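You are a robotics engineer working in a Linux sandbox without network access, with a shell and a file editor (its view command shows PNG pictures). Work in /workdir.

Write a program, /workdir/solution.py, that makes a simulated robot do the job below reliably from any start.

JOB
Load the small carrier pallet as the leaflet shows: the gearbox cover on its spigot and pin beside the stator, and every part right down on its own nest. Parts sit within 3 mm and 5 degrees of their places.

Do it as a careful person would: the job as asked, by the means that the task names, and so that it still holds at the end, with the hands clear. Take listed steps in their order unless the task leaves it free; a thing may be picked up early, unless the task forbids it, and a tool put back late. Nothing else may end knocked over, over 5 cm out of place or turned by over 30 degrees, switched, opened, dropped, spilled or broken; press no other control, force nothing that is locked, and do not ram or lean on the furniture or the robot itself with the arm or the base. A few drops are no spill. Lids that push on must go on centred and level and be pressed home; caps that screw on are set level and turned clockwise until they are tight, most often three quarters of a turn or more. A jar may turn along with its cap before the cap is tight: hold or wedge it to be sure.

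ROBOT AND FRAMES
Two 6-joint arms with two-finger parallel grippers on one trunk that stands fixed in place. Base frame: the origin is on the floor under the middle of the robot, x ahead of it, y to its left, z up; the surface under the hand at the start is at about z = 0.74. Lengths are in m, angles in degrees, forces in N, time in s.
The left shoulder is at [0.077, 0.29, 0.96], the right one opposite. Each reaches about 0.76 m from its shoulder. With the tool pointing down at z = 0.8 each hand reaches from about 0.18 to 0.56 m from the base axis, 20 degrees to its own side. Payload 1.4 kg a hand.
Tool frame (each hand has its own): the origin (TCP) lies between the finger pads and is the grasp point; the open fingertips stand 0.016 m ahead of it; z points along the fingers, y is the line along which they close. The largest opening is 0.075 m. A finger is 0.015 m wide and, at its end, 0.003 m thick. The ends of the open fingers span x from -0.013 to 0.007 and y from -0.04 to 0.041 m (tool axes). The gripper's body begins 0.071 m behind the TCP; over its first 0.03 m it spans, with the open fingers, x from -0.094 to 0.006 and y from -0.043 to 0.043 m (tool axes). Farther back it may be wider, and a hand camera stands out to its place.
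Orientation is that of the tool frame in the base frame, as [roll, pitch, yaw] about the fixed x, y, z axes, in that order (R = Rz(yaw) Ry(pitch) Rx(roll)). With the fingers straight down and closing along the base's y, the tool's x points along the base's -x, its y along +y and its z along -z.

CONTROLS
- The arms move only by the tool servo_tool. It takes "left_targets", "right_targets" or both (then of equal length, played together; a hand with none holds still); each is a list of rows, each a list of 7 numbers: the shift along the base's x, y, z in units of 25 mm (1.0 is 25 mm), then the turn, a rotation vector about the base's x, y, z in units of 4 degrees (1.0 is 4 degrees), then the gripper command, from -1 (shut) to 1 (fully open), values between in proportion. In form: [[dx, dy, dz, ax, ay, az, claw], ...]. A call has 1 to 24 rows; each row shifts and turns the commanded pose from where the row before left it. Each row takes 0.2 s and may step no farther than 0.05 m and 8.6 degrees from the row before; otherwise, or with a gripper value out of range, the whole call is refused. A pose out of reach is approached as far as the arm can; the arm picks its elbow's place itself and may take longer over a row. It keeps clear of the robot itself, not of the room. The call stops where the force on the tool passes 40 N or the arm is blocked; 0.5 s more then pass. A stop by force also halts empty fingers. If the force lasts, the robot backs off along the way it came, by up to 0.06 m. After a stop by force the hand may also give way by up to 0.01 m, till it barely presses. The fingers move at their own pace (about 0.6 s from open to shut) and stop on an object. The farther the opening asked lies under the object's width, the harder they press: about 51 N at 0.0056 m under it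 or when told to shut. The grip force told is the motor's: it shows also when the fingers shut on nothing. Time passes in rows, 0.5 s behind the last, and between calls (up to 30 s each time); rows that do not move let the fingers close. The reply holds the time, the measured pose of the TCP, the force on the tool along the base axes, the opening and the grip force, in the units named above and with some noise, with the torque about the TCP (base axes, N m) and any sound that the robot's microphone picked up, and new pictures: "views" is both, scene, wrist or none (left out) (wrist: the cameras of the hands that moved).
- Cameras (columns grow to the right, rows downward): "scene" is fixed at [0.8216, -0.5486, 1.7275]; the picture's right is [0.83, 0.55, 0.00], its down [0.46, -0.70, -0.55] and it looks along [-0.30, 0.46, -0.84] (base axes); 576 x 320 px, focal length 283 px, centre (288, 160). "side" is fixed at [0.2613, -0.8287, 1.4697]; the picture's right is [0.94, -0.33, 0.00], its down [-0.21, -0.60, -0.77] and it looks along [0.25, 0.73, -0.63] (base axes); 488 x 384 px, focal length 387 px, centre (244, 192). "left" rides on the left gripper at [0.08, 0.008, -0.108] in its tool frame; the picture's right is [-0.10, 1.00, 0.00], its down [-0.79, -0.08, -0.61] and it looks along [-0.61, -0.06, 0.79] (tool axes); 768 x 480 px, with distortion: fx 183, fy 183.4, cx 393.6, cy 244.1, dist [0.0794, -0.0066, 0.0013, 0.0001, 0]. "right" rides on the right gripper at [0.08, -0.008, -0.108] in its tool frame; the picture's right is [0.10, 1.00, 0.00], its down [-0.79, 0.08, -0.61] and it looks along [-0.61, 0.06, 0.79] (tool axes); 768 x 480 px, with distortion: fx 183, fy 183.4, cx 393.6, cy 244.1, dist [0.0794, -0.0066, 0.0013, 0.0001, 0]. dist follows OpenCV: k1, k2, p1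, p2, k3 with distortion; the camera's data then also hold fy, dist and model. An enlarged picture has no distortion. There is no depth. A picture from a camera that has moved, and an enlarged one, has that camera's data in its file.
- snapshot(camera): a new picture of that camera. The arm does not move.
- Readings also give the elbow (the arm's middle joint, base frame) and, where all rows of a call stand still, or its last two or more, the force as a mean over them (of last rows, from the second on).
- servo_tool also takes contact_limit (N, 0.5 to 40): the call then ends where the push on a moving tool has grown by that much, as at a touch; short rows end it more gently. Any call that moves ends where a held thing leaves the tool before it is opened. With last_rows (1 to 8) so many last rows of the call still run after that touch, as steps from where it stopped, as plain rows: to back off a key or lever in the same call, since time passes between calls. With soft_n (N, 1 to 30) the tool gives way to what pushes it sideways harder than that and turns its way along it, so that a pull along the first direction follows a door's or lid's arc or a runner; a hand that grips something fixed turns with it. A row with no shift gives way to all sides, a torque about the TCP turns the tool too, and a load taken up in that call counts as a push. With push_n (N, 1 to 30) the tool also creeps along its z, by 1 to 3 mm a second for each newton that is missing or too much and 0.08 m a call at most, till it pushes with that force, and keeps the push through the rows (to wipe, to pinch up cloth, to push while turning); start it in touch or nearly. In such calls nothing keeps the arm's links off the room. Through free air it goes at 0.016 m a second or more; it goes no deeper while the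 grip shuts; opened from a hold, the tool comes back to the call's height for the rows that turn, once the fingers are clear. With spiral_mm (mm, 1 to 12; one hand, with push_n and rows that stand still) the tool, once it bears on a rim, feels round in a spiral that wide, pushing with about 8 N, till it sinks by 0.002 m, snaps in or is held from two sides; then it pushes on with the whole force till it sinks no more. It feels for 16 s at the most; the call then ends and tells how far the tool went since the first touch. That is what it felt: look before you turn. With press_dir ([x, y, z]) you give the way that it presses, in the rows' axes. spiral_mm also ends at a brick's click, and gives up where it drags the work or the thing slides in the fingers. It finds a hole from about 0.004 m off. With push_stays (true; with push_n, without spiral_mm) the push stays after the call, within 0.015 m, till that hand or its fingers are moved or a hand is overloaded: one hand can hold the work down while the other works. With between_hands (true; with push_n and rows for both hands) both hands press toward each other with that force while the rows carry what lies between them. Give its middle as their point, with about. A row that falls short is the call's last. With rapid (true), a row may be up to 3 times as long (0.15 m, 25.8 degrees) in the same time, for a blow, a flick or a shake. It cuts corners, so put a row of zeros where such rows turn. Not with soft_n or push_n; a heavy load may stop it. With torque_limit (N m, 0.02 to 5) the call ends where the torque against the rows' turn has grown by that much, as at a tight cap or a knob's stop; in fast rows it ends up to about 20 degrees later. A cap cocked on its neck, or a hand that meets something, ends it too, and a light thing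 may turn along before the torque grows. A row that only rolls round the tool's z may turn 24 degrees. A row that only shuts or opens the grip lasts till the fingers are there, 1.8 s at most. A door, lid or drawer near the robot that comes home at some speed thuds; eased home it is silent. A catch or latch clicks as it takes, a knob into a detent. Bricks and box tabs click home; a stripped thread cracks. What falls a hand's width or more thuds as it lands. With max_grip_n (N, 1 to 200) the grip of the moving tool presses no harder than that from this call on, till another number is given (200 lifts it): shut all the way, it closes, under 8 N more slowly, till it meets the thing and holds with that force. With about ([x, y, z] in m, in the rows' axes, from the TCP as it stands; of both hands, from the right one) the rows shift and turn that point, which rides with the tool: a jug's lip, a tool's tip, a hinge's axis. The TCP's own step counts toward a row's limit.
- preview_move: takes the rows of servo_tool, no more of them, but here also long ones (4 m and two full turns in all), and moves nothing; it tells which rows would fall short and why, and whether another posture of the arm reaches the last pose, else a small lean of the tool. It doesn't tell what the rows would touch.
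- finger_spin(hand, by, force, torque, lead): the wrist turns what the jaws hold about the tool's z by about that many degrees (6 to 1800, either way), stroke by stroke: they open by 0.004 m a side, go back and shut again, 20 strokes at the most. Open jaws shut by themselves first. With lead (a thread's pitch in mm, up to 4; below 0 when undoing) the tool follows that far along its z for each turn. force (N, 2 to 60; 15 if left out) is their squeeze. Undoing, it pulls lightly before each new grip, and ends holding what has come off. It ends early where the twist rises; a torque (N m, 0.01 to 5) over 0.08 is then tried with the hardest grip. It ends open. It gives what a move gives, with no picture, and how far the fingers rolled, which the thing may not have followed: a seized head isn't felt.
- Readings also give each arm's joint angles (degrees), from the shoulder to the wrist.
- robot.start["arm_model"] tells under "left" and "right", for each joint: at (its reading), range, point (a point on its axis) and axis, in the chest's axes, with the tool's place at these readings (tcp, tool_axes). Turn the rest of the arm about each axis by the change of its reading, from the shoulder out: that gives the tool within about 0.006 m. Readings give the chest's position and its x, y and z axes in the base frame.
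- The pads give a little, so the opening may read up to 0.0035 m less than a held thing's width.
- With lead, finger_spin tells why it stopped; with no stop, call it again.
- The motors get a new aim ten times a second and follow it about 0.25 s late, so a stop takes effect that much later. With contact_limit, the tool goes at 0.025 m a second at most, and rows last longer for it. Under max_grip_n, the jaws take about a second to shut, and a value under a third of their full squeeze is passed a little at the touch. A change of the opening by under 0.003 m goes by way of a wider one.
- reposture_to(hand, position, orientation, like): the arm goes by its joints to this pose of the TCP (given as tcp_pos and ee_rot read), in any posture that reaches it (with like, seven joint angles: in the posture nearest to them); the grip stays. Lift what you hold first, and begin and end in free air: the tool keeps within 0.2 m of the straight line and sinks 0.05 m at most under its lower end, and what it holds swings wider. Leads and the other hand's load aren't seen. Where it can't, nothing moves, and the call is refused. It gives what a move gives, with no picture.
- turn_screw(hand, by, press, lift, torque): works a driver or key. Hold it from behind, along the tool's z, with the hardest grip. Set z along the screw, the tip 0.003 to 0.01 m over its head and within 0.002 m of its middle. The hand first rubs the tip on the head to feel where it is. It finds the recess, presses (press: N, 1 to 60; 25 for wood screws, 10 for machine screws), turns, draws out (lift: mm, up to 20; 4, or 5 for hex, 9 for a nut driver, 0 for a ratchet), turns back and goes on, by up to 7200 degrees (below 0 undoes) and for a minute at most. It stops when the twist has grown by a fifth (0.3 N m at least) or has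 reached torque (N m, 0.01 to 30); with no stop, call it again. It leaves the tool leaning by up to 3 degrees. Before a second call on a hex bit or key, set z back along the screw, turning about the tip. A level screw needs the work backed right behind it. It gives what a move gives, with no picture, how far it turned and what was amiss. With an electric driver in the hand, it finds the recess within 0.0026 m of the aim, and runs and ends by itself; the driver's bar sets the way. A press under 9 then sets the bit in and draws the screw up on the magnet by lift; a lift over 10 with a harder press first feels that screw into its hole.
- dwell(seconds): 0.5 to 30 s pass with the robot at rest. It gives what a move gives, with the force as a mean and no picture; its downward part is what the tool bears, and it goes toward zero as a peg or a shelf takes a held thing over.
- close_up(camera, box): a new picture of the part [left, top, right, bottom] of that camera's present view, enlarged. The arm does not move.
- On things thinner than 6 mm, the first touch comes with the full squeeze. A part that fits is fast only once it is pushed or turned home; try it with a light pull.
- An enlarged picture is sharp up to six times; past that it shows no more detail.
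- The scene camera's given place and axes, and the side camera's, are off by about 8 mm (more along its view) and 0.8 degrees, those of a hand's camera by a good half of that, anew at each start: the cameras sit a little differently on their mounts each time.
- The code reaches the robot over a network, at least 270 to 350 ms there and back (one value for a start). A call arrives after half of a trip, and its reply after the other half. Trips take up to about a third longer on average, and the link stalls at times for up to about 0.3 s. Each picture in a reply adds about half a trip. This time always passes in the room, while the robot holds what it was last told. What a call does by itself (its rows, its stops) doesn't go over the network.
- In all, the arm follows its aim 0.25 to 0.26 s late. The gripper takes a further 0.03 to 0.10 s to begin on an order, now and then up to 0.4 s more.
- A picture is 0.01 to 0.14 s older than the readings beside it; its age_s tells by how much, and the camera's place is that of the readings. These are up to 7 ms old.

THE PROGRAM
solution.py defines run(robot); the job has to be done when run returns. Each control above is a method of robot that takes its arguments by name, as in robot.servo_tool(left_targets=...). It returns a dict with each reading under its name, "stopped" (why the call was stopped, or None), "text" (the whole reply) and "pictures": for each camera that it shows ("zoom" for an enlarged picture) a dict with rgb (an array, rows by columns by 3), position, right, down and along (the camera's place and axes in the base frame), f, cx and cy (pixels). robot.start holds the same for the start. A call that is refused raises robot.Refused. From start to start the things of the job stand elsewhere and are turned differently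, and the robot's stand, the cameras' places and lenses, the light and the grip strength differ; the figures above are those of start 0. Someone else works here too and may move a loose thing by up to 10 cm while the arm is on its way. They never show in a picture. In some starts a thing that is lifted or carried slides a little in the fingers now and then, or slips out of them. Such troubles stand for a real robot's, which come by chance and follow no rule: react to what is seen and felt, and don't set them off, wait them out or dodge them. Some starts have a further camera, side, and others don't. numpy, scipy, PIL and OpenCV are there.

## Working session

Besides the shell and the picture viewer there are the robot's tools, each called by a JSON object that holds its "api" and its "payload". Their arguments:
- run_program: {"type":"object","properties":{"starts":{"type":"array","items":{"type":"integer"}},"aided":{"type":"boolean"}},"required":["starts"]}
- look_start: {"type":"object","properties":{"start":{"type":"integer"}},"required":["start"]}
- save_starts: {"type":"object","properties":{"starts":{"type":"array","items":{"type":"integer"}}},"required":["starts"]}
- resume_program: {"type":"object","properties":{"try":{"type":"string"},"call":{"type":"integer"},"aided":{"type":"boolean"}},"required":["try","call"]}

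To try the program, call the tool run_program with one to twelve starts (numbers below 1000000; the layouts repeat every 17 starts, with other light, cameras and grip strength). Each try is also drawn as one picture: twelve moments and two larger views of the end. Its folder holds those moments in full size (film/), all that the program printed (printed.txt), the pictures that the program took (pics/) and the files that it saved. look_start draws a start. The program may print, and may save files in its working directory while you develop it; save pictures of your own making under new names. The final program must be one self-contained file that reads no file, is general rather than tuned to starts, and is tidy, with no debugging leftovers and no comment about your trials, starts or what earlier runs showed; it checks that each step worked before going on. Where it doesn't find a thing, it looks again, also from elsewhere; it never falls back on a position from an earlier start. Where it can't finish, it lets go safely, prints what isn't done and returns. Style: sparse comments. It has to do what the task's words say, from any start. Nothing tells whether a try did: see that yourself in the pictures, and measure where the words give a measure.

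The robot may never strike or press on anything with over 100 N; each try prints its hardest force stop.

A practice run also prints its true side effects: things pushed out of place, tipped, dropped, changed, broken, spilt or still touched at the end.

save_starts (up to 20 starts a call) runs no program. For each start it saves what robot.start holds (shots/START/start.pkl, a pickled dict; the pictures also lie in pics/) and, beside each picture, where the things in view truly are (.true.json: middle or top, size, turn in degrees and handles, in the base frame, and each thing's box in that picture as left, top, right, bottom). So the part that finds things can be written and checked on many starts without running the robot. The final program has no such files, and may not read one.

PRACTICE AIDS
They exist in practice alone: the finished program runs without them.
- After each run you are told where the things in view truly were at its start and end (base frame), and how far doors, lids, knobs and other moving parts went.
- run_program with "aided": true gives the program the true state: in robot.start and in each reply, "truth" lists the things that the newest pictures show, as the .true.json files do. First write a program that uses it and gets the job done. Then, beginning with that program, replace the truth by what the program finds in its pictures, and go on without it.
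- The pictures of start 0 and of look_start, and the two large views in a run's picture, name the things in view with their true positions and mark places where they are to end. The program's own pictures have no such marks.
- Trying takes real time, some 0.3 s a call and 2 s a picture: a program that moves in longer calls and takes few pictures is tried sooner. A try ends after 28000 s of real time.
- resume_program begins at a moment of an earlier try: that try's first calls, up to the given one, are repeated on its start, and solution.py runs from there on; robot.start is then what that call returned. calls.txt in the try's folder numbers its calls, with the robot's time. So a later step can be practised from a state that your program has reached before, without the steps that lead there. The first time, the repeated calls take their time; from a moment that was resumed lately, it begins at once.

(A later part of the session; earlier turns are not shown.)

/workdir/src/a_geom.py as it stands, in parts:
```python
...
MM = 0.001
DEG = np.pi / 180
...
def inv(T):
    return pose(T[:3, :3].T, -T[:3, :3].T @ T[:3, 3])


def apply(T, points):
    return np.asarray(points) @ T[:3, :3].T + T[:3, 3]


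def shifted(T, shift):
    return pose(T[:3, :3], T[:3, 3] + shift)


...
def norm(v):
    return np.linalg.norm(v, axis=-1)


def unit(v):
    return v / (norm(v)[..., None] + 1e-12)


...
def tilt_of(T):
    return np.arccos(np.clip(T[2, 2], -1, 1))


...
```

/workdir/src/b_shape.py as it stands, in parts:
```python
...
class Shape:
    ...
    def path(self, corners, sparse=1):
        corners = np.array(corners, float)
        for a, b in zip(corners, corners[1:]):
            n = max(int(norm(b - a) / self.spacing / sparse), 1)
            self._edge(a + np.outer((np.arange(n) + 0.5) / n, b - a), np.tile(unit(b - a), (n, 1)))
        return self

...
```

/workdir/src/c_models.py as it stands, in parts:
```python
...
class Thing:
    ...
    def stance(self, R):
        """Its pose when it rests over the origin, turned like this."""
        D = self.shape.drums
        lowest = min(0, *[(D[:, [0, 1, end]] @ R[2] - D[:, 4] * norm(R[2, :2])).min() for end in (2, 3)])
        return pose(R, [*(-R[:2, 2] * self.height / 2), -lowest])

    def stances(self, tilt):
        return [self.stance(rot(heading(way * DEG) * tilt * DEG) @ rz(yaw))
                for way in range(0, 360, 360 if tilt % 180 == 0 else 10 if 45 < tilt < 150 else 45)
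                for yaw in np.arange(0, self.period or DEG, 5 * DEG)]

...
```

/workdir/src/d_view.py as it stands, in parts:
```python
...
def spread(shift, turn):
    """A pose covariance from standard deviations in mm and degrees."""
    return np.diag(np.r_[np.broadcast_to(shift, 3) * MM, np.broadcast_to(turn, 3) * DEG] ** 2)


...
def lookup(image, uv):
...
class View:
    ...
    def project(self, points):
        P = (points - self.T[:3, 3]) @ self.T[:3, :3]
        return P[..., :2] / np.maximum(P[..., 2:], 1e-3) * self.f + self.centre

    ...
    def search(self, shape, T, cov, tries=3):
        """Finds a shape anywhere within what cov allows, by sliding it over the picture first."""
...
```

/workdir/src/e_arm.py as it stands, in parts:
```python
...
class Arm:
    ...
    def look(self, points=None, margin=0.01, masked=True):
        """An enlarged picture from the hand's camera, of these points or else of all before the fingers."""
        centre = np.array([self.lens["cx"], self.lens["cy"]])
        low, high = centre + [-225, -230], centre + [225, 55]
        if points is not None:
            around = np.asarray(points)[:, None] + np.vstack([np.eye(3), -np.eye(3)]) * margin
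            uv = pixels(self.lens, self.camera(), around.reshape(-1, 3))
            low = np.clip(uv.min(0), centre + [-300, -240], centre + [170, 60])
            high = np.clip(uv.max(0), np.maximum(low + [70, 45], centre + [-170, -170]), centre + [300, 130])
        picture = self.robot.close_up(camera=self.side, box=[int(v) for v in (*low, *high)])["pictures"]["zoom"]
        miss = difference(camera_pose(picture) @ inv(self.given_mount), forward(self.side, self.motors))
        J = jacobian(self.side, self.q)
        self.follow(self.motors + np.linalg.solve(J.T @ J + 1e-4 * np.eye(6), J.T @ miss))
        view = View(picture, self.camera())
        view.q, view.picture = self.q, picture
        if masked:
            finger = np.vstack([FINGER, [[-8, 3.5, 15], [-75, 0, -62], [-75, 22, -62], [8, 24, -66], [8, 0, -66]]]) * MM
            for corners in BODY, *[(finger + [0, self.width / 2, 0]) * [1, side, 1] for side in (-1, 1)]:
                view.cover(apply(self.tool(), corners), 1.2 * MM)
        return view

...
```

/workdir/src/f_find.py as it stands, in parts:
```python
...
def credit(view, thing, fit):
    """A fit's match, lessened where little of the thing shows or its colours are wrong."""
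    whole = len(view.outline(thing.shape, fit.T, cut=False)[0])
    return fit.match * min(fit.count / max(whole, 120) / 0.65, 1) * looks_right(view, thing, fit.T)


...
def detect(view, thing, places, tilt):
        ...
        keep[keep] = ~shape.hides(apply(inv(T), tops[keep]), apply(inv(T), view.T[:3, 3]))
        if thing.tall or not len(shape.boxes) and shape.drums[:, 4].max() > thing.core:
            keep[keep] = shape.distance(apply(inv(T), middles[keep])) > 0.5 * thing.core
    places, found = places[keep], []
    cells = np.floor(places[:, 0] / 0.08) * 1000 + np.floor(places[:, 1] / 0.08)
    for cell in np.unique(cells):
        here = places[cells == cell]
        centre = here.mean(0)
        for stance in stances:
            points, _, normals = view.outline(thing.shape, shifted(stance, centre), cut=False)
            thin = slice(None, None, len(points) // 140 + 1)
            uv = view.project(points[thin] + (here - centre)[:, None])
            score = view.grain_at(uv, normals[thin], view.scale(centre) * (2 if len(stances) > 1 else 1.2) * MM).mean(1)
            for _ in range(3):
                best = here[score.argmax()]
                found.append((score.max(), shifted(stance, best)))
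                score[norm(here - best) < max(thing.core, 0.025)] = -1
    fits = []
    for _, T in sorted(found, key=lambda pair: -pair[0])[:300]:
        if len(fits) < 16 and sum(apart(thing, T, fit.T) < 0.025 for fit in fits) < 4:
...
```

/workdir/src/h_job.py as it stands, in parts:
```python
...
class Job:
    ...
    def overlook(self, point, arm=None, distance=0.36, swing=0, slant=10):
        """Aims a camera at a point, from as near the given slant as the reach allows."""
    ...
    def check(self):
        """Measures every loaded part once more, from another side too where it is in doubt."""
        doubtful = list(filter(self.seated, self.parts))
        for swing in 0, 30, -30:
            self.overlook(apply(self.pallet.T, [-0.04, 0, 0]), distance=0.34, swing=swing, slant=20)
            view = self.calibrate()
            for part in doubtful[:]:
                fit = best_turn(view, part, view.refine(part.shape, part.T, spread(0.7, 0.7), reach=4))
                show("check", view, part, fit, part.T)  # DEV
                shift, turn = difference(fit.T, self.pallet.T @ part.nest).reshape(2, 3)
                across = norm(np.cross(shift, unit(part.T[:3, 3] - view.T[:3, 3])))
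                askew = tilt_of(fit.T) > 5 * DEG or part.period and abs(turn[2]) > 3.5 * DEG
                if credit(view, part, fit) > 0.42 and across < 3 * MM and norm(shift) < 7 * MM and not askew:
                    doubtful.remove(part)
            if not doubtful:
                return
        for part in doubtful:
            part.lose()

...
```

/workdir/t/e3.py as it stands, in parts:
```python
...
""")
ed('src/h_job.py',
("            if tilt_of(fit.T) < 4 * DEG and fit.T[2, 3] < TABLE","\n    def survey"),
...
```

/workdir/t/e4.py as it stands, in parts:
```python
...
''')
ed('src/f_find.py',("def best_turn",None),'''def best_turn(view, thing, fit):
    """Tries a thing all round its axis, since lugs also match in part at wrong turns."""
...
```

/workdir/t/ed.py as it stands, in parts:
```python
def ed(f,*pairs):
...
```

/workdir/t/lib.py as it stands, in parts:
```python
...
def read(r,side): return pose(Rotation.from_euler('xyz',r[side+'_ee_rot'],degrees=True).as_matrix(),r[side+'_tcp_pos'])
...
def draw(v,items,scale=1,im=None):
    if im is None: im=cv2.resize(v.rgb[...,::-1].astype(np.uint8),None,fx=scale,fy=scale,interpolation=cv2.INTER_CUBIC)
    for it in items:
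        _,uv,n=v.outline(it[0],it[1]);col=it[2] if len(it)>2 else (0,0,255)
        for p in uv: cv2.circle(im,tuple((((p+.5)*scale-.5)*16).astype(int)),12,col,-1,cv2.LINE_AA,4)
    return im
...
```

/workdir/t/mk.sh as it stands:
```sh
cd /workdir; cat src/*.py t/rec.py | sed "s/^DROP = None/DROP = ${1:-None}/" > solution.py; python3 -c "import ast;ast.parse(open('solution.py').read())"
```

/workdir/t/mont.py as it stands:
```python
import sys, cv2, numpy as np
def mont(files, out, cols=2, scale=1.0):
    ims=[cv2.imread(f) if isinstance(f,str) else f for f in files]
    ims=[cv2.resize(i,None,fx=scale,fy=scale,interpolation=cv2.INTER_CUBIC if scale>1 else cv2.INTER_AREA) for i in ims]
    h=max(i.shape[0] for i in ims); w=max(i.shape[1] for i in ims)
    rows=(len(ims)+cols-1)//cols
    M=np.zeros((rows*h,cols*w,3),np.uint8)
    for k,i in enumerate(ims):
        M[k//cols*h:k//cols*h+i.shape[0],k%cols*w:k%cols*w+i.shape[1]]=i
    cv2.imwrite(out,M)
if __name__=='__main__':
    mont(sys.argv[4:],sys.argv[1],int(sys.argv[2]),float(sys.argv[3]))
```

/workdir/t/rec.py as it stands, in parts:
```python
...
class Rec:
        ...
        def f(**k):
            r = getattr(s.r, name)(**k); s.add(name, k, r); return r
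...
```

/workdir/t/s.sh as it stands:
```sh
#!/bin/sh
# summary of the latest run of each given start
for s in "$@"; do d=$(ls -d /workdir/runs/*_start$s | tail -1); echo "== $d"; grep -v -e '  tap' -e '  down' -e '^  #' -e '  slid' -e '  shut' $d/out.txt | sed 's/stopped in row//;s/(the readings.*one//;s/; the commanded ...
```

```bash
cd /workdir; cat t/an31.py; cat t/ed.py; cat t/lib.py | head -60; cat t/rec.py
```

```text
exec(open('t/lib.py').read())
# an31.py run part tilts : ranks of detect leads in the views after each drop
def cases(pattern):
    for d in sorted(glob.glob('runs/%s'%pattern)):
        r=d.split('/')[-1];lines=open(d+'/out.txt').read().split('\n')
        for i,l in enumerate(lines):
            if 'slipped out' in l:
                name=l.split(':')[0]
                c0=[int(x.split()[0][1:]) for x in lines[i:] if x.startswith('  #')][0]
                j=[k for k in range(i,len(lines)) if lines[k].startswith('plan') or 'not found' in lines[k]][0]
                c1=[int(x.split()[0][1:]) for x in lines[:j] if x.startswith('  #')][-1]
                yield r,name,c0,c1
if __name__=='__main__':
  for r,name,c0,c1 in cases(sys.argv[1]):
    if sys.argv[2] not in name: continue
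    E=extras(r);L=load(r);th=THINGS[name];P=[e for e in E if e['tag']=='pallet'][-1]['prior']
    tp=[t for l in L[:30] for t in l[2].get('truth') or [] if t['name']=='small carrier pallet']
    W=pose(rz((tp[0]['yaw']+90)*DEG),[*tp[0]['centre'][:2],TABLE])@inv(P)
    job=Job.__new__(Job);job.pallet=THINGS['pallet'];job.pallet.T=P
    for e in [e for e in E if e['tag']=='survey' and c0<=e['call']<=c1][:4]:
        t=[t for l in L[:e['call']+1] for t in l[2].get('truth') or [] if all(w in t['name'].split() for w in name.split())][-1]
        c=apply(inv(W),t['centre']);x,y,_=apply(inv(P),c)
        places=job.places(x-.15,x+.15,y-.15,y+.15,eval(sys.argv[4]) if sys.argv[4:] else th.nest[2,3])
        v=xview(e);t0=time.time()
        fits=sorted([f for tilt in eval(sys.argv[3]) for f in detect(v,th,places,tilt)],key=lambda f:-f.match)
        print(r,name,e['call'],'tilt',t['tilt'],'|',*['%.2f d%d t%d,'%(f.match,norm(apply(f.T,th.middle)-c)/MM,tilt_of(f.T)/DEG) for f in fits[:7]],'%.0fs'%(time.time()-t0),flush=True)
def ed(f,*pairs):
    f='/workdir/'+f;s=open(f).read()
    for a,b in zip(pairs[::2],pairs[1::2]):
        if isinstance(a,tuple):
            i=s.index(a[0]);j=s.index(a[1],i+1) if a[1] else len(s);s=s[:i]+b+s[j:]
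        else:
            assert s.count(a)==1,(s.count(a),a);s=s.replace(a,b)
    open(f,'w').write(s)
import pickle,glob,sys,time
for _f in sorted(glob.glob('/workdir/src/*.py')): exec(compile(open(_f).read(),_f,'exec'))
np.set_printoptions(precision=3,suppress=True,linewidth=170)
sys.path.insert(0,'/workdir/t')
from mont import mont
def read(r,side): return pose(Rotation.from_euler('xyz',r[side+'_ee_rot'],degrees=True).as_matrix(),r[side+'_tcp_pos'])
def load(run): return pickle.load(open(f'/workdir/runs/{run}/log.pkl','rb'))
def dec(p):
    p=dict(p);p['rgb']=np.ascontiguousarray(cv2.imdecode(np.frombuffer(p['jpg'],np.uint8),1)[...,::-1]);return p
def shots(run):
    out=[];last=None
    for i,(name,k,r,note) in enumerate(load(run)):
        if 'clock' in r: last=r
        for c,p in r['pictures'].items():
            out.append(dict(i=i,cam=k.get('camera',c),zoom=c=='zoom',pic=p,r=last,note=note,run=run,truth=r.get('truth')))
    return out
def cam(p): 
    U,_,V=np.linalg.svd(np.c_[p['right'],p['down'],p['along']]);return pose(U@V,p['position'])
def ortho(p,T,c,z,half=(0.22,0.18),res=0.0005):
    ys,xs=np.meshgrid(np.arange(half[0],-half[0],-res),np.arange(half[1],-half[1],-res))
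    P=apply(inv(T),np.stack([xs+c[0],ys+c[1],np.full_like(xs,z)],-1))
    im=cv2.remap(p['rgb'],(P[...,0]/P[...,2]*p['f']+p['cx']-.5).astype('f4'),(P[...,1]/P[...,2]*p['f']+p['cy']-.5).astype('f4'),cv2.INTER_CUBIC)[...,::-1].copy()
    return im
def draw(v,items,scale=1,im=None):
    if im is None: im=cv2.resize(v.rgb[...,::-1].astype(np.uint8),None,fx=scale,fy=scale,interpolation=cv2.INTER_CUBIC)
    for it in items:
        _,uv,n=v.outline(it[0],it[1]);col=it[2] if len(it)>2 else (0,0,255)
        for p in uv: cv2.circle(im,tuple((((p+.5)*scale-.5)*16).astype(int)),12,col,-1,cv2.LINE_AA,4)
    return im
def text(im,s,y=16):
    cv2.putText(im,s,(4,y),0,0.5,(0,0,0),3);cv2.putText(im,s,(4,y),0,0.5,(0,255,255),1);return im
class FixedN:
    "evaluate a shape builder with the sample counts frozen"
def bundle(views,poses,build,par,free,sig=2.0,reach=5,iters=3,posecov=None,verbose=True,parsig=3.0):
    "views: list of View; poses: object poses; build(par)->Shape"
    par={k:v+(np.random.uniform(.01,.03) if k in free else 0) for k,v in par.items()}
    for it in range(iters):
        sh=build(par);alts=[]
        for k in free:
            for e in(1e-5,-1e-5):
                a=build({**par,k:par[k]+e})
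                if len(a.points)==len(sh.points) and len(a.sides)==len(sh.sides): break
            alts.append((a,e))
        H=np.eye(len(free))/parsig**2;g=np.zeros(len(free));ms=[]
        for i,v in enumerate(views):
            f=v.refine(sh,poses[i],spread(10,3) if posecov is None else posecov,reach=max(reach,2.5));poses[i]=f.T;ms.append(f.match)
            P,uv,n=v.outline(sh,f.T);keep=v.kept
            if len(P)<20: continue
            M=np.einsum('ni,nij->nj',n,v.motion(P,f.T[:3,3]));eye=apply(inv(f.T),v.T[:3,3]);P0=sh.edges(eye)[0][keep]
            Ml=M[:,:3]@f.T[:3,:3]
            B=np.stack([((a.edges(eye)[0][keep]-P0)/e*Ml).sum(1) for a,e in alts],1)
            off,w=v.peaks(uv,n,int(reach));like=w*np.exp(-.5*(off/sig)**2);sh_=like/(like.sum(1,keepdims=True)+.3);W=sh_.sum(1);y=(sh_*off).sum(1)
            A=np.c_[M,B];HH=(A.T*W)@A;gg=A.T@y
            K=HH[6:,:6]@np.linalg.inv(HH[:6,:6]+np.linalg.inv(spread(10,3) if posecov is None else posecov))
            H+=HH[6:,6:]-K@HH[:6,6:];g+=gg[6:]-K@gg[:6]
        d=np.linalg.solve(H,g)*1.3
        for k,x in zip(free,d): par[k]+=x
        if verbose: print('match %.3f min %.2f step %.2f'%(np.mean(ms),np.min(ms),abs(d).max()),end=' | ')
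    if verbose: print()
    return par,np.array(ms)

import pickle as _pk, time as _time
class Rec:
    def __init__(s, robot):
        s.r = robot; s.log = []; s.start = robot.start; s.Refused = robot.Refused; s.note = None; s.shown = []; s.extras = []; s.truth = {}
        s.resumed = 'scene' not in robot.start.get('pictures', {})
        if s.resumed:
            s.start = dict(robot.dwell(seconds=0.5))
            s.start['pictures'] = {c: robot.snapshot(camera=c)['pictures'][c] for c in ('left', 'right', 'scene')}
            s.start['truth'] = robot.dwell(seconds=0.5)['truth']
        s.add('start', {}, s.start)
    def add(s, name, k, r):
        d = {a: b for a, b in r.items() if a != 'pictures'}
        for t in r.get('truth') or []: s.truth[t['name']] = t
        for p in r.get('pictures', {}).values(): p['call'] = len(s.log)
        d['pictures'] = {c: dict({a: b for a, b in p.items() if a != 'rgb'}, jpg=cv2.imencode('.jpg', np.ascontiguousarray(p['rgb'][..., ::-1]), [1, 95, cv2.IMWRITE_JPEG_SAMPLING_FACTOR, cv2.IMWRITE_JPEG_SAMPLING_FACTOR_444])[1].tobytes()) for c, p in r.get('pictures', {}).items()}
        s.log.append((name, k, d, s.note))
    def __getattr__(s, name):
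        def f(**k):
            r = getattr(s.r, name)(**k); s.add(name, k, r); return r
        return f
    def extra(s, tag, view, **k):
        s.extras.append(dict(k, tag=tag, call=view.picture['call'], C=view.T.copy(), q=view.q, others=getattr(view,"names",[]), free=cv2.imencode('.png', view.free.astype('u1'))[1].tobytes()))
    def save(s):
        _pk.dump(s.log, open('log.pkl', 'wb')); _pk.dump(s.extras, open('extras.pkl', 'wb'))
_U = np.repeat([MM, DEG], 3)
def show(tag, view, thing, fit, prior):
    _rec.extra(tag, view, name=thing.name, T=fit.T, prior=prior, match=fit.match, count=fit.count, cov=fit.cov)
    t = [t for n, t in _rec.truth.items() if all(w in n.split() for w in thing.name.split()) and 'leaflet' not in n and thing.name != 'pallet']
    print('  #%d %s %s m%.2f n%d' % (view.picture['call'], tag, thing.name if tag != thing.name else '', fit.match, fit.count), difference(fit.T, prior) / _U,
          *(['truth', np.array(t[0]['centre'][:2]) * 1000, round((t[0]['foot_top_z'][0] - TABLE) * 1000), t[0]['yaw'], t[0]['tilt']] if t else []))
_fp = Job.find_pallet
def _find_pallet(job):
    _fp(job)
    if _rec.resumed:
        for part in job.parts:
            t = [t for n, t in _rec.truth.items() if all(w in n.split() for w in part.name.split())][0]
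            if norm(apply(job.pallet.T @ part.nest, part.middle) - t['centre']) < 0.045 and t['tilt'] < 4: part.T = job.pallet.T @ part.nest
Job.find_pallet = _find_pallet
_sv = Job.survey
def _survey(job, things):
    if _rec.resumed and len(things) > 1:
        for part in job.parts:
            t = [t for n, t in _rec.truth.items() if all(w in n.split() for w in part.name.split())][0]
            if part.T is None and t['foot_top_z'][0] > TABLE + .005: part.lost_at = np.array(t['centre']) + .02; things.remove(part)
    _sv(job, things)
Job.survey = _survey
_al = Arm.learn
def _learn(arm, *a, **k):
    if arm.robot.resumed and 'least' in k: k['least'] = 0.25
    return _al(arm, *a, **k)
Arm.learn = _learn
_ai = Arm.__init__
def _arm_init(arm, robot, side):
    _ai(arm, robot, side); arm.adrift = robot.resumed
Arm.__init__ = _arm_init
DROP = None
_tr = Job.travel
def _travel(job, goal):
    arm, part = job.arm, job.held
    if not hasattr(job, 'rng'): job.rng = np.random.default_rng(int(job.robot.start['pictures']['left']['rgb'].sum()) % 99991); job.dropped = set()
    if DROP and part and part.name not in job.dropped and norm((arm.tool(goal) @ job.hold)[:2, 3] - (job.pallet.T @ part.nest)[:2, 3]) < .03:
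        job.dropped.add(part.name)
        if job.rng.random() < DROP.get(part.name, DROP[0]):
            c = np.array([arm.q, *job.route(goal)])
            path = np.vstack([np.linspace(a, b, int(abs(b - a).max() / 0.01) + 2)[1:] for a, b in zip(c, c[1:])])
            d = np.array([norm(arm.tool(q)[:2, 3] - arm.tool(goal)[:2, 3]) for q in path]); lim = job.rng.uniform(0.003, 0.11)
            k = np.argmax(d < lim)
            arm.glide(list(path[:k:8]) + [path[k]], 0.02)
            arm.robot.servo_tool(**{arm.side + '_targets': [[0] * 6 + [min(2 * (arm.width + .012) / WIDEST - 1, 1)]] * 4 + [[0, 0, .6, 0, 0, 0, min(2 * (arm.width + .012) / WIDEST - 1, 1)]] * 3})
            r = arm.robot.servo_tool(**{arm.side + '_targets': [[0] * 6 + [-1]] * 4}); arm.read(r); arm.aim = arm.motors; arm.adrift = True
            print('DROP', part.name, round(lim / MM), *[(t['centre'], t['foot_top_z'][0], t['tilt']) for t in r.get('truth') or [] if all(w in t['name'].split() for w in part.name.split())])
            raise Hitch("it slipped out of the fingers")
    return _tr(job, goal)
Job.travel = _travel
_ld = Job.load
def _load(job, part):
    _ld(job, part)
    if DROP and not job.seated(part): raise Hitch("gave up " + part.name)
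Job.load = _load
_run = run
def run(robot):
    global _rec
    np.set_printoptions(precision=1, suppress=True, linewidth=170)
    _rec = Rec(robot)
    import io, contextlib, traceback, re
    buf = io.StringIO(); t0 = _time.process_time()
    try:
        with contextlib.redirect_stdout(buf):
            _run(_rec)
    except Exception:
        buf.write(traceback.format_exc()); raise
    finally:
        _rec.save()
        open('out.txt', 'w').write(re.sub(r'(?<=\S) +', ' ', buf.getvalue()).replace('[ ', '[') + 'cpu %.0f\n' % (_time.process_time() - t0))
        print(buf.getvalue()[-80:])
```

```bash
cd /workdir; cat > t/an42.py <<'E'
src=open('t/an31.py').read()
head,tail=src.split("if __name__=='__main__':")
exec(head)
def looks_right(view,thing,T):
    return True
def red(view,thing,T,z):
    a=np.arange(0,361,2)*DEG
    uv=view.project(apply(T,np.c_[thing.red*np.cos(a),thing.red*np.sin(a),z+0*a]))
    r,g,_=np.log(lookup(view.rgb,uv)+10).T
    return np.percentile(r-g,65)-view.cast
exec("if 1:"+tail.replace("'%.2f d%d t%d,'%(f.match,","'%.2f r%.2f/%.2f face%.1f d%d t%d,'%(f.match,red(v,th,f.T,th.height),red(v,th,f.T,0),unit(v.T[:3,3]-f.T[:3,3])@f.T[:3,2],"))
E
python3 t/an42.py '037_start30' narrow '(0,20,34,48,68,90)' .026
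```

```text
037_start30 narrow bearing 582 tilt 90 | 0.78 r0.19/-0.05 face-0.1 d150 t64, 0.78 r0.19/-0.05 face-0.1 d155 t64, 0.72 r0.23/0.35 face0.0 d55 t90, 0.67 r0.26/0.35 face0.0 d126 t91, 0.66 r0.24/0.36 face0.0 d143 t90, 0.66 r0.17/0.35 face0.0 d142 t87, 0.66 r0.32/0.13 face0.0 d20 t92, 4s
037_start30 narrow bearing 586 tilt 90 | 0.64 r-0.02/-0.01 face0.0 d143 t65, 0.64 r0.17/0.35 face0.0 d127 t78, 0.63 r0.20/0.35 face0.0 d142 t79, 0.63 r0.22/0.36 face0.0 d150 t95, 0.62 r0.36/0.16 face0.1 d156 t93, 0.61 r0.25/0.36 face0.0 d140 t95, 0.61 r0.15/0.14 face0.0 d153 t98, 4s
037_start30 narrow bearing 590 tilt 90 | 0.78 r0.18/0.02 face-0.0 d147 t56, 0.68 r0.25/0.35 face0.0 d110 t99, 0.67 r0.36/0.37 face0.0 d151 t71, 0.66 r0.25/0.36 face0.0 d128 t78, 0.64 r0.29/-0.03 face0.0 d70 t82, 0.61 r0.21/0.37 face0.0 d32 t99, 0.61 r0.04/-0.03 face0.0 d137 t56, 4s
037_start30 narrow bearing 594 tilt 90 | 0.77 r0.19/-0.11 face-0.0 d137 t58, 0.68 r0.22/0.35 face0.0 d152 t89, 0.67 r0.21/0.35 face0.0 d52 t88, 0.67 r0.24/0.35 face0.0 d111 t89, 0.65 r0.25/0.36 face0.0 d141 t89, 0.63 r0.22/0.36 face0.0 d52 t88, 0.61 r0.27/-0.04 face0.0 d56 t92, 3s
```

```bash
cd /workdir; python3 - <<'E'
import sys;sys.path.insert(0,'t')
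from ed import ed
ed('src/f_find.py',"""        for stance in stances:
            points,""","""        for stance in stances:
            if thing.red and unit(view.T[:3, 3] - centre) @ stance[:3, 2] < 0.25:
                continue
            points,""")
E
python3 t/an42.py '037_start30' narrow '(0,20,34,48,68,90)' .026
```

```text
037_start30 narrow bearing 582 tilt 90 | 0.68 r0.23/0.35 face0.0 d115 t90, 0.57 r-0.05/-0.02 face0.1 d136 t58, 0.50 r-0.14/-0.03 face0.2 d123 t42, 0.46 r0.36/0.36 face0.6 d32 t60, 0.46 r0.36/0.35 face0.5 d29 t63, 0.44 r0.23/0.36 face0.0 d60 t90, 0.43 r-0.08/-0.04 face0.1 d126 t54, 4s
037_start30 narrow bearing 586 tilt 90 | 0.64 r-0.02/-0.01 face0.0 d143 t65, 0.62 r0.08/0.14 face0.0 d43 t99, 0.57 r0.34/0.15 face0.1 d151 t95, 0.55 r0.08/0.14 face0.0 d31 t99, 0.53 r-0.01/0.00 face0.1 d145 t65, 0.50 r-0.10/-0.02 face0.0 d64 t83, 0.48 r0.25/0.35 face0.0 d122 t98, 3s
037_start30 narrow bearing 590 tilt 90 | 0.70 r0.22/0.36 face0.0 d53 t78, 0.69 r0.21/0.36 face0.0 d69 t78, 0.68 r0.22/0.38 face0.0 d36 t78, 0.66 r0.02/-0.04 face0.0 d133 t56, 0.65 r0.27/-0.05 face0.0 d67 t102, 0.64 r0.26/-0.05 face0.0 d91 t102, 0.62 r0.21/0.36 face0.0 d113 t77, 3s
037_start30 narrow bearing 594 tilt 90 | 0.63 r0.11/0.37 face0.0 d34 t87, 0.63 r-0.02/-0.04 face0.0 d126 t57, 0.59 r0.00/-0.05 face0.0 d117 t57, 0.53 r-0.01/-0.02 face0.0 d121 t51, 0.52 r-0.02/-0.05 face0.0 d118 t57, 0.52 r-0.12/-0.02 face0.1 d123 t40, 0.42 r-0.00/-0.02 face0.2 d121 t37, 4s
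```

```bash
cd /workdir; cat > t/an43.py <<'E'
src=open('t/an42.py').read()
exec(src.split('exec("if 1:')[0])
tail=tail.split("        fits=sorted")[0]+"""        fits=[v.search(th.shape,shifted(S,c-apply(S,th.middle)),spread(4,5),tries=1) for S in th.stances(90)]
        fits=[f for f in fits if unit(v.T[:3,3]-f.T[:3,3])@f.T[:3,2]>0]
        f=max(fits,key=lambda f:credit(v,th,f))
        print(e['call'],'%.2f m%.2f n%d r%.2f face %.2f d%d t%d'%(credit(v,th,f),f.match,f.count,red(v,th,f.T,th.height),unit(v.T[:3,3]-f.T[:3,3])@f.T[:3,2],norm(apply(f.T,th.middle)-c)/MM,tilt_of(f.T)/DEG),v.cast,apply(inv(P),c))
        u=v.project(c).astype(int);im=draw(v,[],1);im2=draw(v,[(th.shape,f.T)],3)
        ims+=[np.vstack([cv2.resize(cv2.getRectSubPix(im,(100,100),tuple(map(float,u))),None,fx=3,fy=3),cv2.getRectSubPix(im2,(300,300),tuple(map(float,u*3)))])]
"""
ims=[]
exec("if 1:"+tail)
cv2.imwrite('t/a.png',np.hstack(ims))
E
python3 t/an43.py '037_start30' narrow '(0,20,34,48,68,90)' .026
```

```text
582 0.64 m0.64 n97 r0.10 face 0.00 d1 t87 -0.1875987 [-0.109 -0.179  0.04 ]
586 0.61 m0.61 n172 r0.51 face 0.24 d1 t89 -0.18924189 [-0.109 -0.179  0.04 ]
590 0.72 m0.72 n109 r0.25 face 0.03 d3 t81 -0.19370699 [-0.109 -0.179  0.04 ]
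594 0.59 m0.59 n100 r0.11 face 0.03 d1 t90 -0.18924189 [-0.109 -0.179  0.04 ]
```

View /workdir/t/a.png

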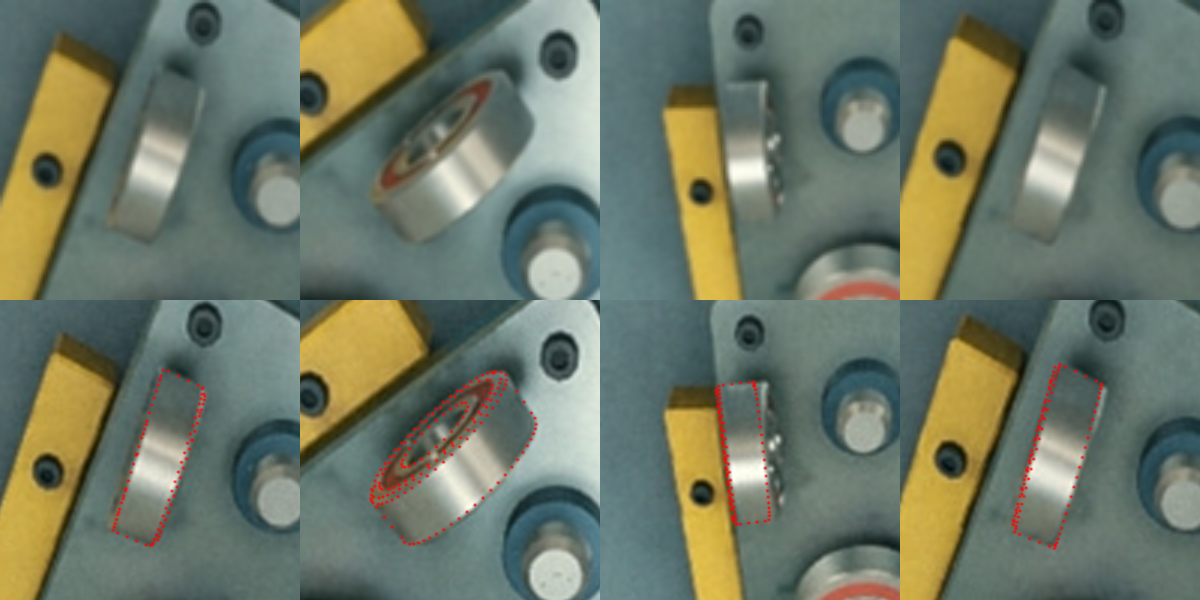

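```bash
cd /workdir; python3 - <<'E'
import sys;sys.path.insert(0,'t')
from ed import ed
ed('src/f_find.py',"@ stance[:3, 2] < 0.25:","@ stance[:3, 2] < 0.15:")
ed('src/h_job.py',"""        for swing in 0, 30, -30:
            self.overlook(apply(self.pallet.T, [-0.04, 0, 0]), distance=0.34, swing=swing, slant=20)
""","""        for swing in 0, 30, -30:
            if not doubtful:
                return
            self.overlook(np.mean([part.T[:3, 3] for part in doubtful], 0), distance=0.32, swing=swing, slant=20)
""","""                    doubtful.remove(part)
            if not doubtful:
                return
""","""                    doubtful.remove(part)
""")
E
python3 t/an31.py '037_start30' narrow '(0,20,34,48,68,90)' .026; grep -n -e DROP -e slipped runs/037_start30/out.txt; sed -n 570,584p runs/037_start30/calls.txt | cut -c1-150
```

```text
037_start30 narrow bearing 582 tilt 90 | 0.00 d26 t0, 0.00 d86 t0, 0.00 d27 t0, 0.00 d11 t0, 0.00 d92 t0, 0.00 d133 t0, 0.00 d133 t0, 3s
037_start30 narrow bearing 586 tilt 90 | 0.61 d1 t89, 0.43 d9 t69, 0.00 d84 t0, 0.00 d24 t0, 0.00 d37 t0, 0.00 d4 t0, 0.00 d133 t0, 2s
037_start30 narrow bearing 590 tilt 90 | 0.00 d31 t0, 0.00 d11 t0, 0.00 d29 t0, 0.00 d110 t0, 0.00 d94 t0, 0.00 d131 t0, 0.00 d94 t0, 3s
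037_start30 narrow bearing 594 tilt 90 | 0.00 d43 t0, 0.00 d30 t0, 0.00 d17 t0, 0.00 d92 t0, 0.00 d110 t0, 0.00 d95 t0, 0.00 d132 t0, 2s
62:DROP cover 87 ([0.688, 0.236, 0.79], 0.732, 19)
63:cover: it slipped out of the fingers
207:DROP stator 84 ([0.681, -0.177, 0.775], 0.735, 15)
208:stator: it slipped out of the fingers
300:DROP gear 74 ([0.584, -0.017, 0.784], 0.76, 21)
301:gear: it slipped out of the fingers
370:DROP rotor 65 ([0.541, -0.082, 0.804], 0.762, 0)
371:rotor: it slipped out of the fingers
513:DROP narrow bearing 17 ([0.511, -0.129, 0.78], 0.755, 90)
514:narrow bearing: it slipped out of the fingers
570 1217.1 s servo_tool
571 1220.0 s servo_tool
572 1220.4 s close_up
573 1226.9 s servo_tool
574 1229.7 s servo_tool
575 1232.6 s servo_tool
576 1234.6 s servo_tool
577 1235.8 s reposture_to
578 1237.2 s servo_tool
579 1239.3 s servo_tool
580 1242.1 s servo_tool
581 1242.5 s close_up
582 1243.2 s close_up
583 1245.9 s close_up
584 1251.2 s servo_tool
```

```bash
cd /workdir; sh t/mk.sh
```

```text
(no output)
```

{"api": "resume_program", "payload": {"try": "037_start30", "call": 576, "aided": true}}

```text
start 30: the program ran to its end; ended at 1540 s after 157 calls; force stops 0; side effects: none; picture: runs/038_start30/film.png
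truly, at the start (base frame, m): small gearbox cover middle [0.775, 0.434, 0.763], turned 35.0 degrees; small wound stator middle [0.787, -0.331, 0.762], turned -144.0 degrees; small end shield middle [0.499, 0.376, 0.756], turned -52.0 degrees; small drive gear middle [0.499, -0.263, 0.753], turned 154.0 degrees; pinion shaft middle [0.39, -0.056, 0.77], turned 153.0 degrees; finished rotor middle [0.402, -0.36, 0.782], turned -21.0 degrees; wide sealed bearing middle [0.54, -0.488, 0.747], turned 148.0 degrees; narrow sealed bearing middle [0.374, -0.266, 0.745], turned -46.0 degrees; small carrier pallet middle [0.62, 0.05, 0.766], turned -90.0 degrees
truly, at the end (base frame, m): small gearbox cover middle [0.69, 0.133, 0.801], turned -90.0 degrees; small wound stator middle [0.689, -0.055, 0.789], turned -90.0 degrees; small end shield middle [0.546, 0.168, 0.79], turned -90.0 degrees; small drive gear middle [0.568, 0.058, 0.783], turned -174.0 degrees; pinion shaft middle [0.504, 0.058, 0.794], turned 172.0 degrees; finished rotor middle [0.536, -0.02, 0.806], turned 23.0 degrees; wide sealed bearing middle [0.57, -0.098, 0.777], turned -167.0 degrees; narrow sealed bearing middle [0.506, -0.098, 0.775], turned 77.0 degrees
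.6 -0.1  0.  -0.2  0.3  0.3] truth [504.  58.] 24 172.0 0
The pallet is loaded.
```

```bash
cd /workdir; N=200 t/s.sh 30 | cut -c1-140; grep -e narrow -e check runs/038_start30/out.txt | cut -c1-150
```

```text
== /workdir/runs/038_start30
plan narrow bearing 9.3/4.9 here 2.9 right tilt 60 [0 35.] [-113 -148 30 105.]
plan pinion 1.0/0.8 here 0.2 left tilt 15 [0 14.] [-115 8 24 20.]
The pallet is loaded.
cpu 43
  #45 seek 0.74 narrow bearing m0.74 n181 [6.7 7.3 -15.5 0. 0.1 -6.6] truth [511. -129.] 15 4.0 90
plan narrow bearing 9.3/4.9 here 2.9 right tilt 60 [0. 35.] [-113. -148. 30. 105.] [5. 56. 76. 45. -30. 94.] [25. 37. 128. -49. 1. 2.]
  #48 sight narrow bearing m0.79 n85 [-1.2 -0.3 -0.8 0.3 0. -0.1] truth [511. -129.] 15 4.0 90
  #51 sight narrow bearing m0.76 n77 [-0.2 -1.7 0.1 0. 0. -0.2] truth [511. -129.] 15 4.0 90
  #57 held w33.7 narrow bearing m0.79 n61 [-0.7 -0.5 0.1 -0.6 -0. -0. ] truth [514. -128.] 43 4.0 90
  #60 held w33.7 narrow bearing m0.68 n60 [0.1 0.1 0. 0. -0.1 -0. ] truth [513. -92.] 75 77.0 1
  #65 held w33.7 narrow bearing m0.72 n60 [-0.1 0.1 -0. -0. -0. -0. ] truth [505. -99.] 44 77.0 0
  #85 held w33.7 narrow bearing m0.76 n61 [0. -0.1 0. -0.1 0.1 0. ] truth [505. -98.] 44 77.0 0
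  #100 sight narrow bearing m0.75 n176 [-0.3 -0.1 -0.3 -0.1 0.2 0. ] truth [506. -98.] 30 77.0 0
  #150 check cover m0.65 n619 [-1.8 0.4 1.1 -0.1 0. 0.3] truth [690. 133.] 38 -90.0 0
  #150 check stator m0.61 n544 [-2.7 1.8 0.9 -0.1 -0.1 1.5] truth [689. -55.] 27 -90.0 0
  #150 check gear m0.67 n211 [0.6 0.4 0.4 -0.3 -0.2 0. ] truth [568. 58.] 30 -174.0 0
  #150 check rotor m0.74 n192 [0. -0.2 0.2 -0.1 0.4 -0. ] truth [536. -20.] 24 23.0 0
  #150 check shield m0.68 n251 [0.5 0.5 1.5 0.4 -0.9 0.4] truth [546. 168.] 34 -90.0 0
  #150 check wide bearing m0.67 n257 [0.3 -0.1 -0.1 -0.2 0.6 -0. ] truth [570. -98.] 30 -167.0 0
  #150 check narrow bearing m0.64 n198 [0.2 0.3 -0.5 0.3 0.2 -0. ] truth [506. -98.] 30 77.0 0
  #150 check pinion m0.63 n175 [0.6 -0.1 0. -0.2 0.3 0.3] truth [504. 58.] 24 172.0 0
```

```bash
cd /workdir; python3 - <<'E'
import sys;sys.path.insert(0,'t')
from ed import ed
ed('src/e_arm.py',"        view.q, view.picture = self.q, picture\n","        view.q = self.q\n        view.picture = picture  # DEV\n")
E
sh t/mk.sh
```

```text
(no output)
```

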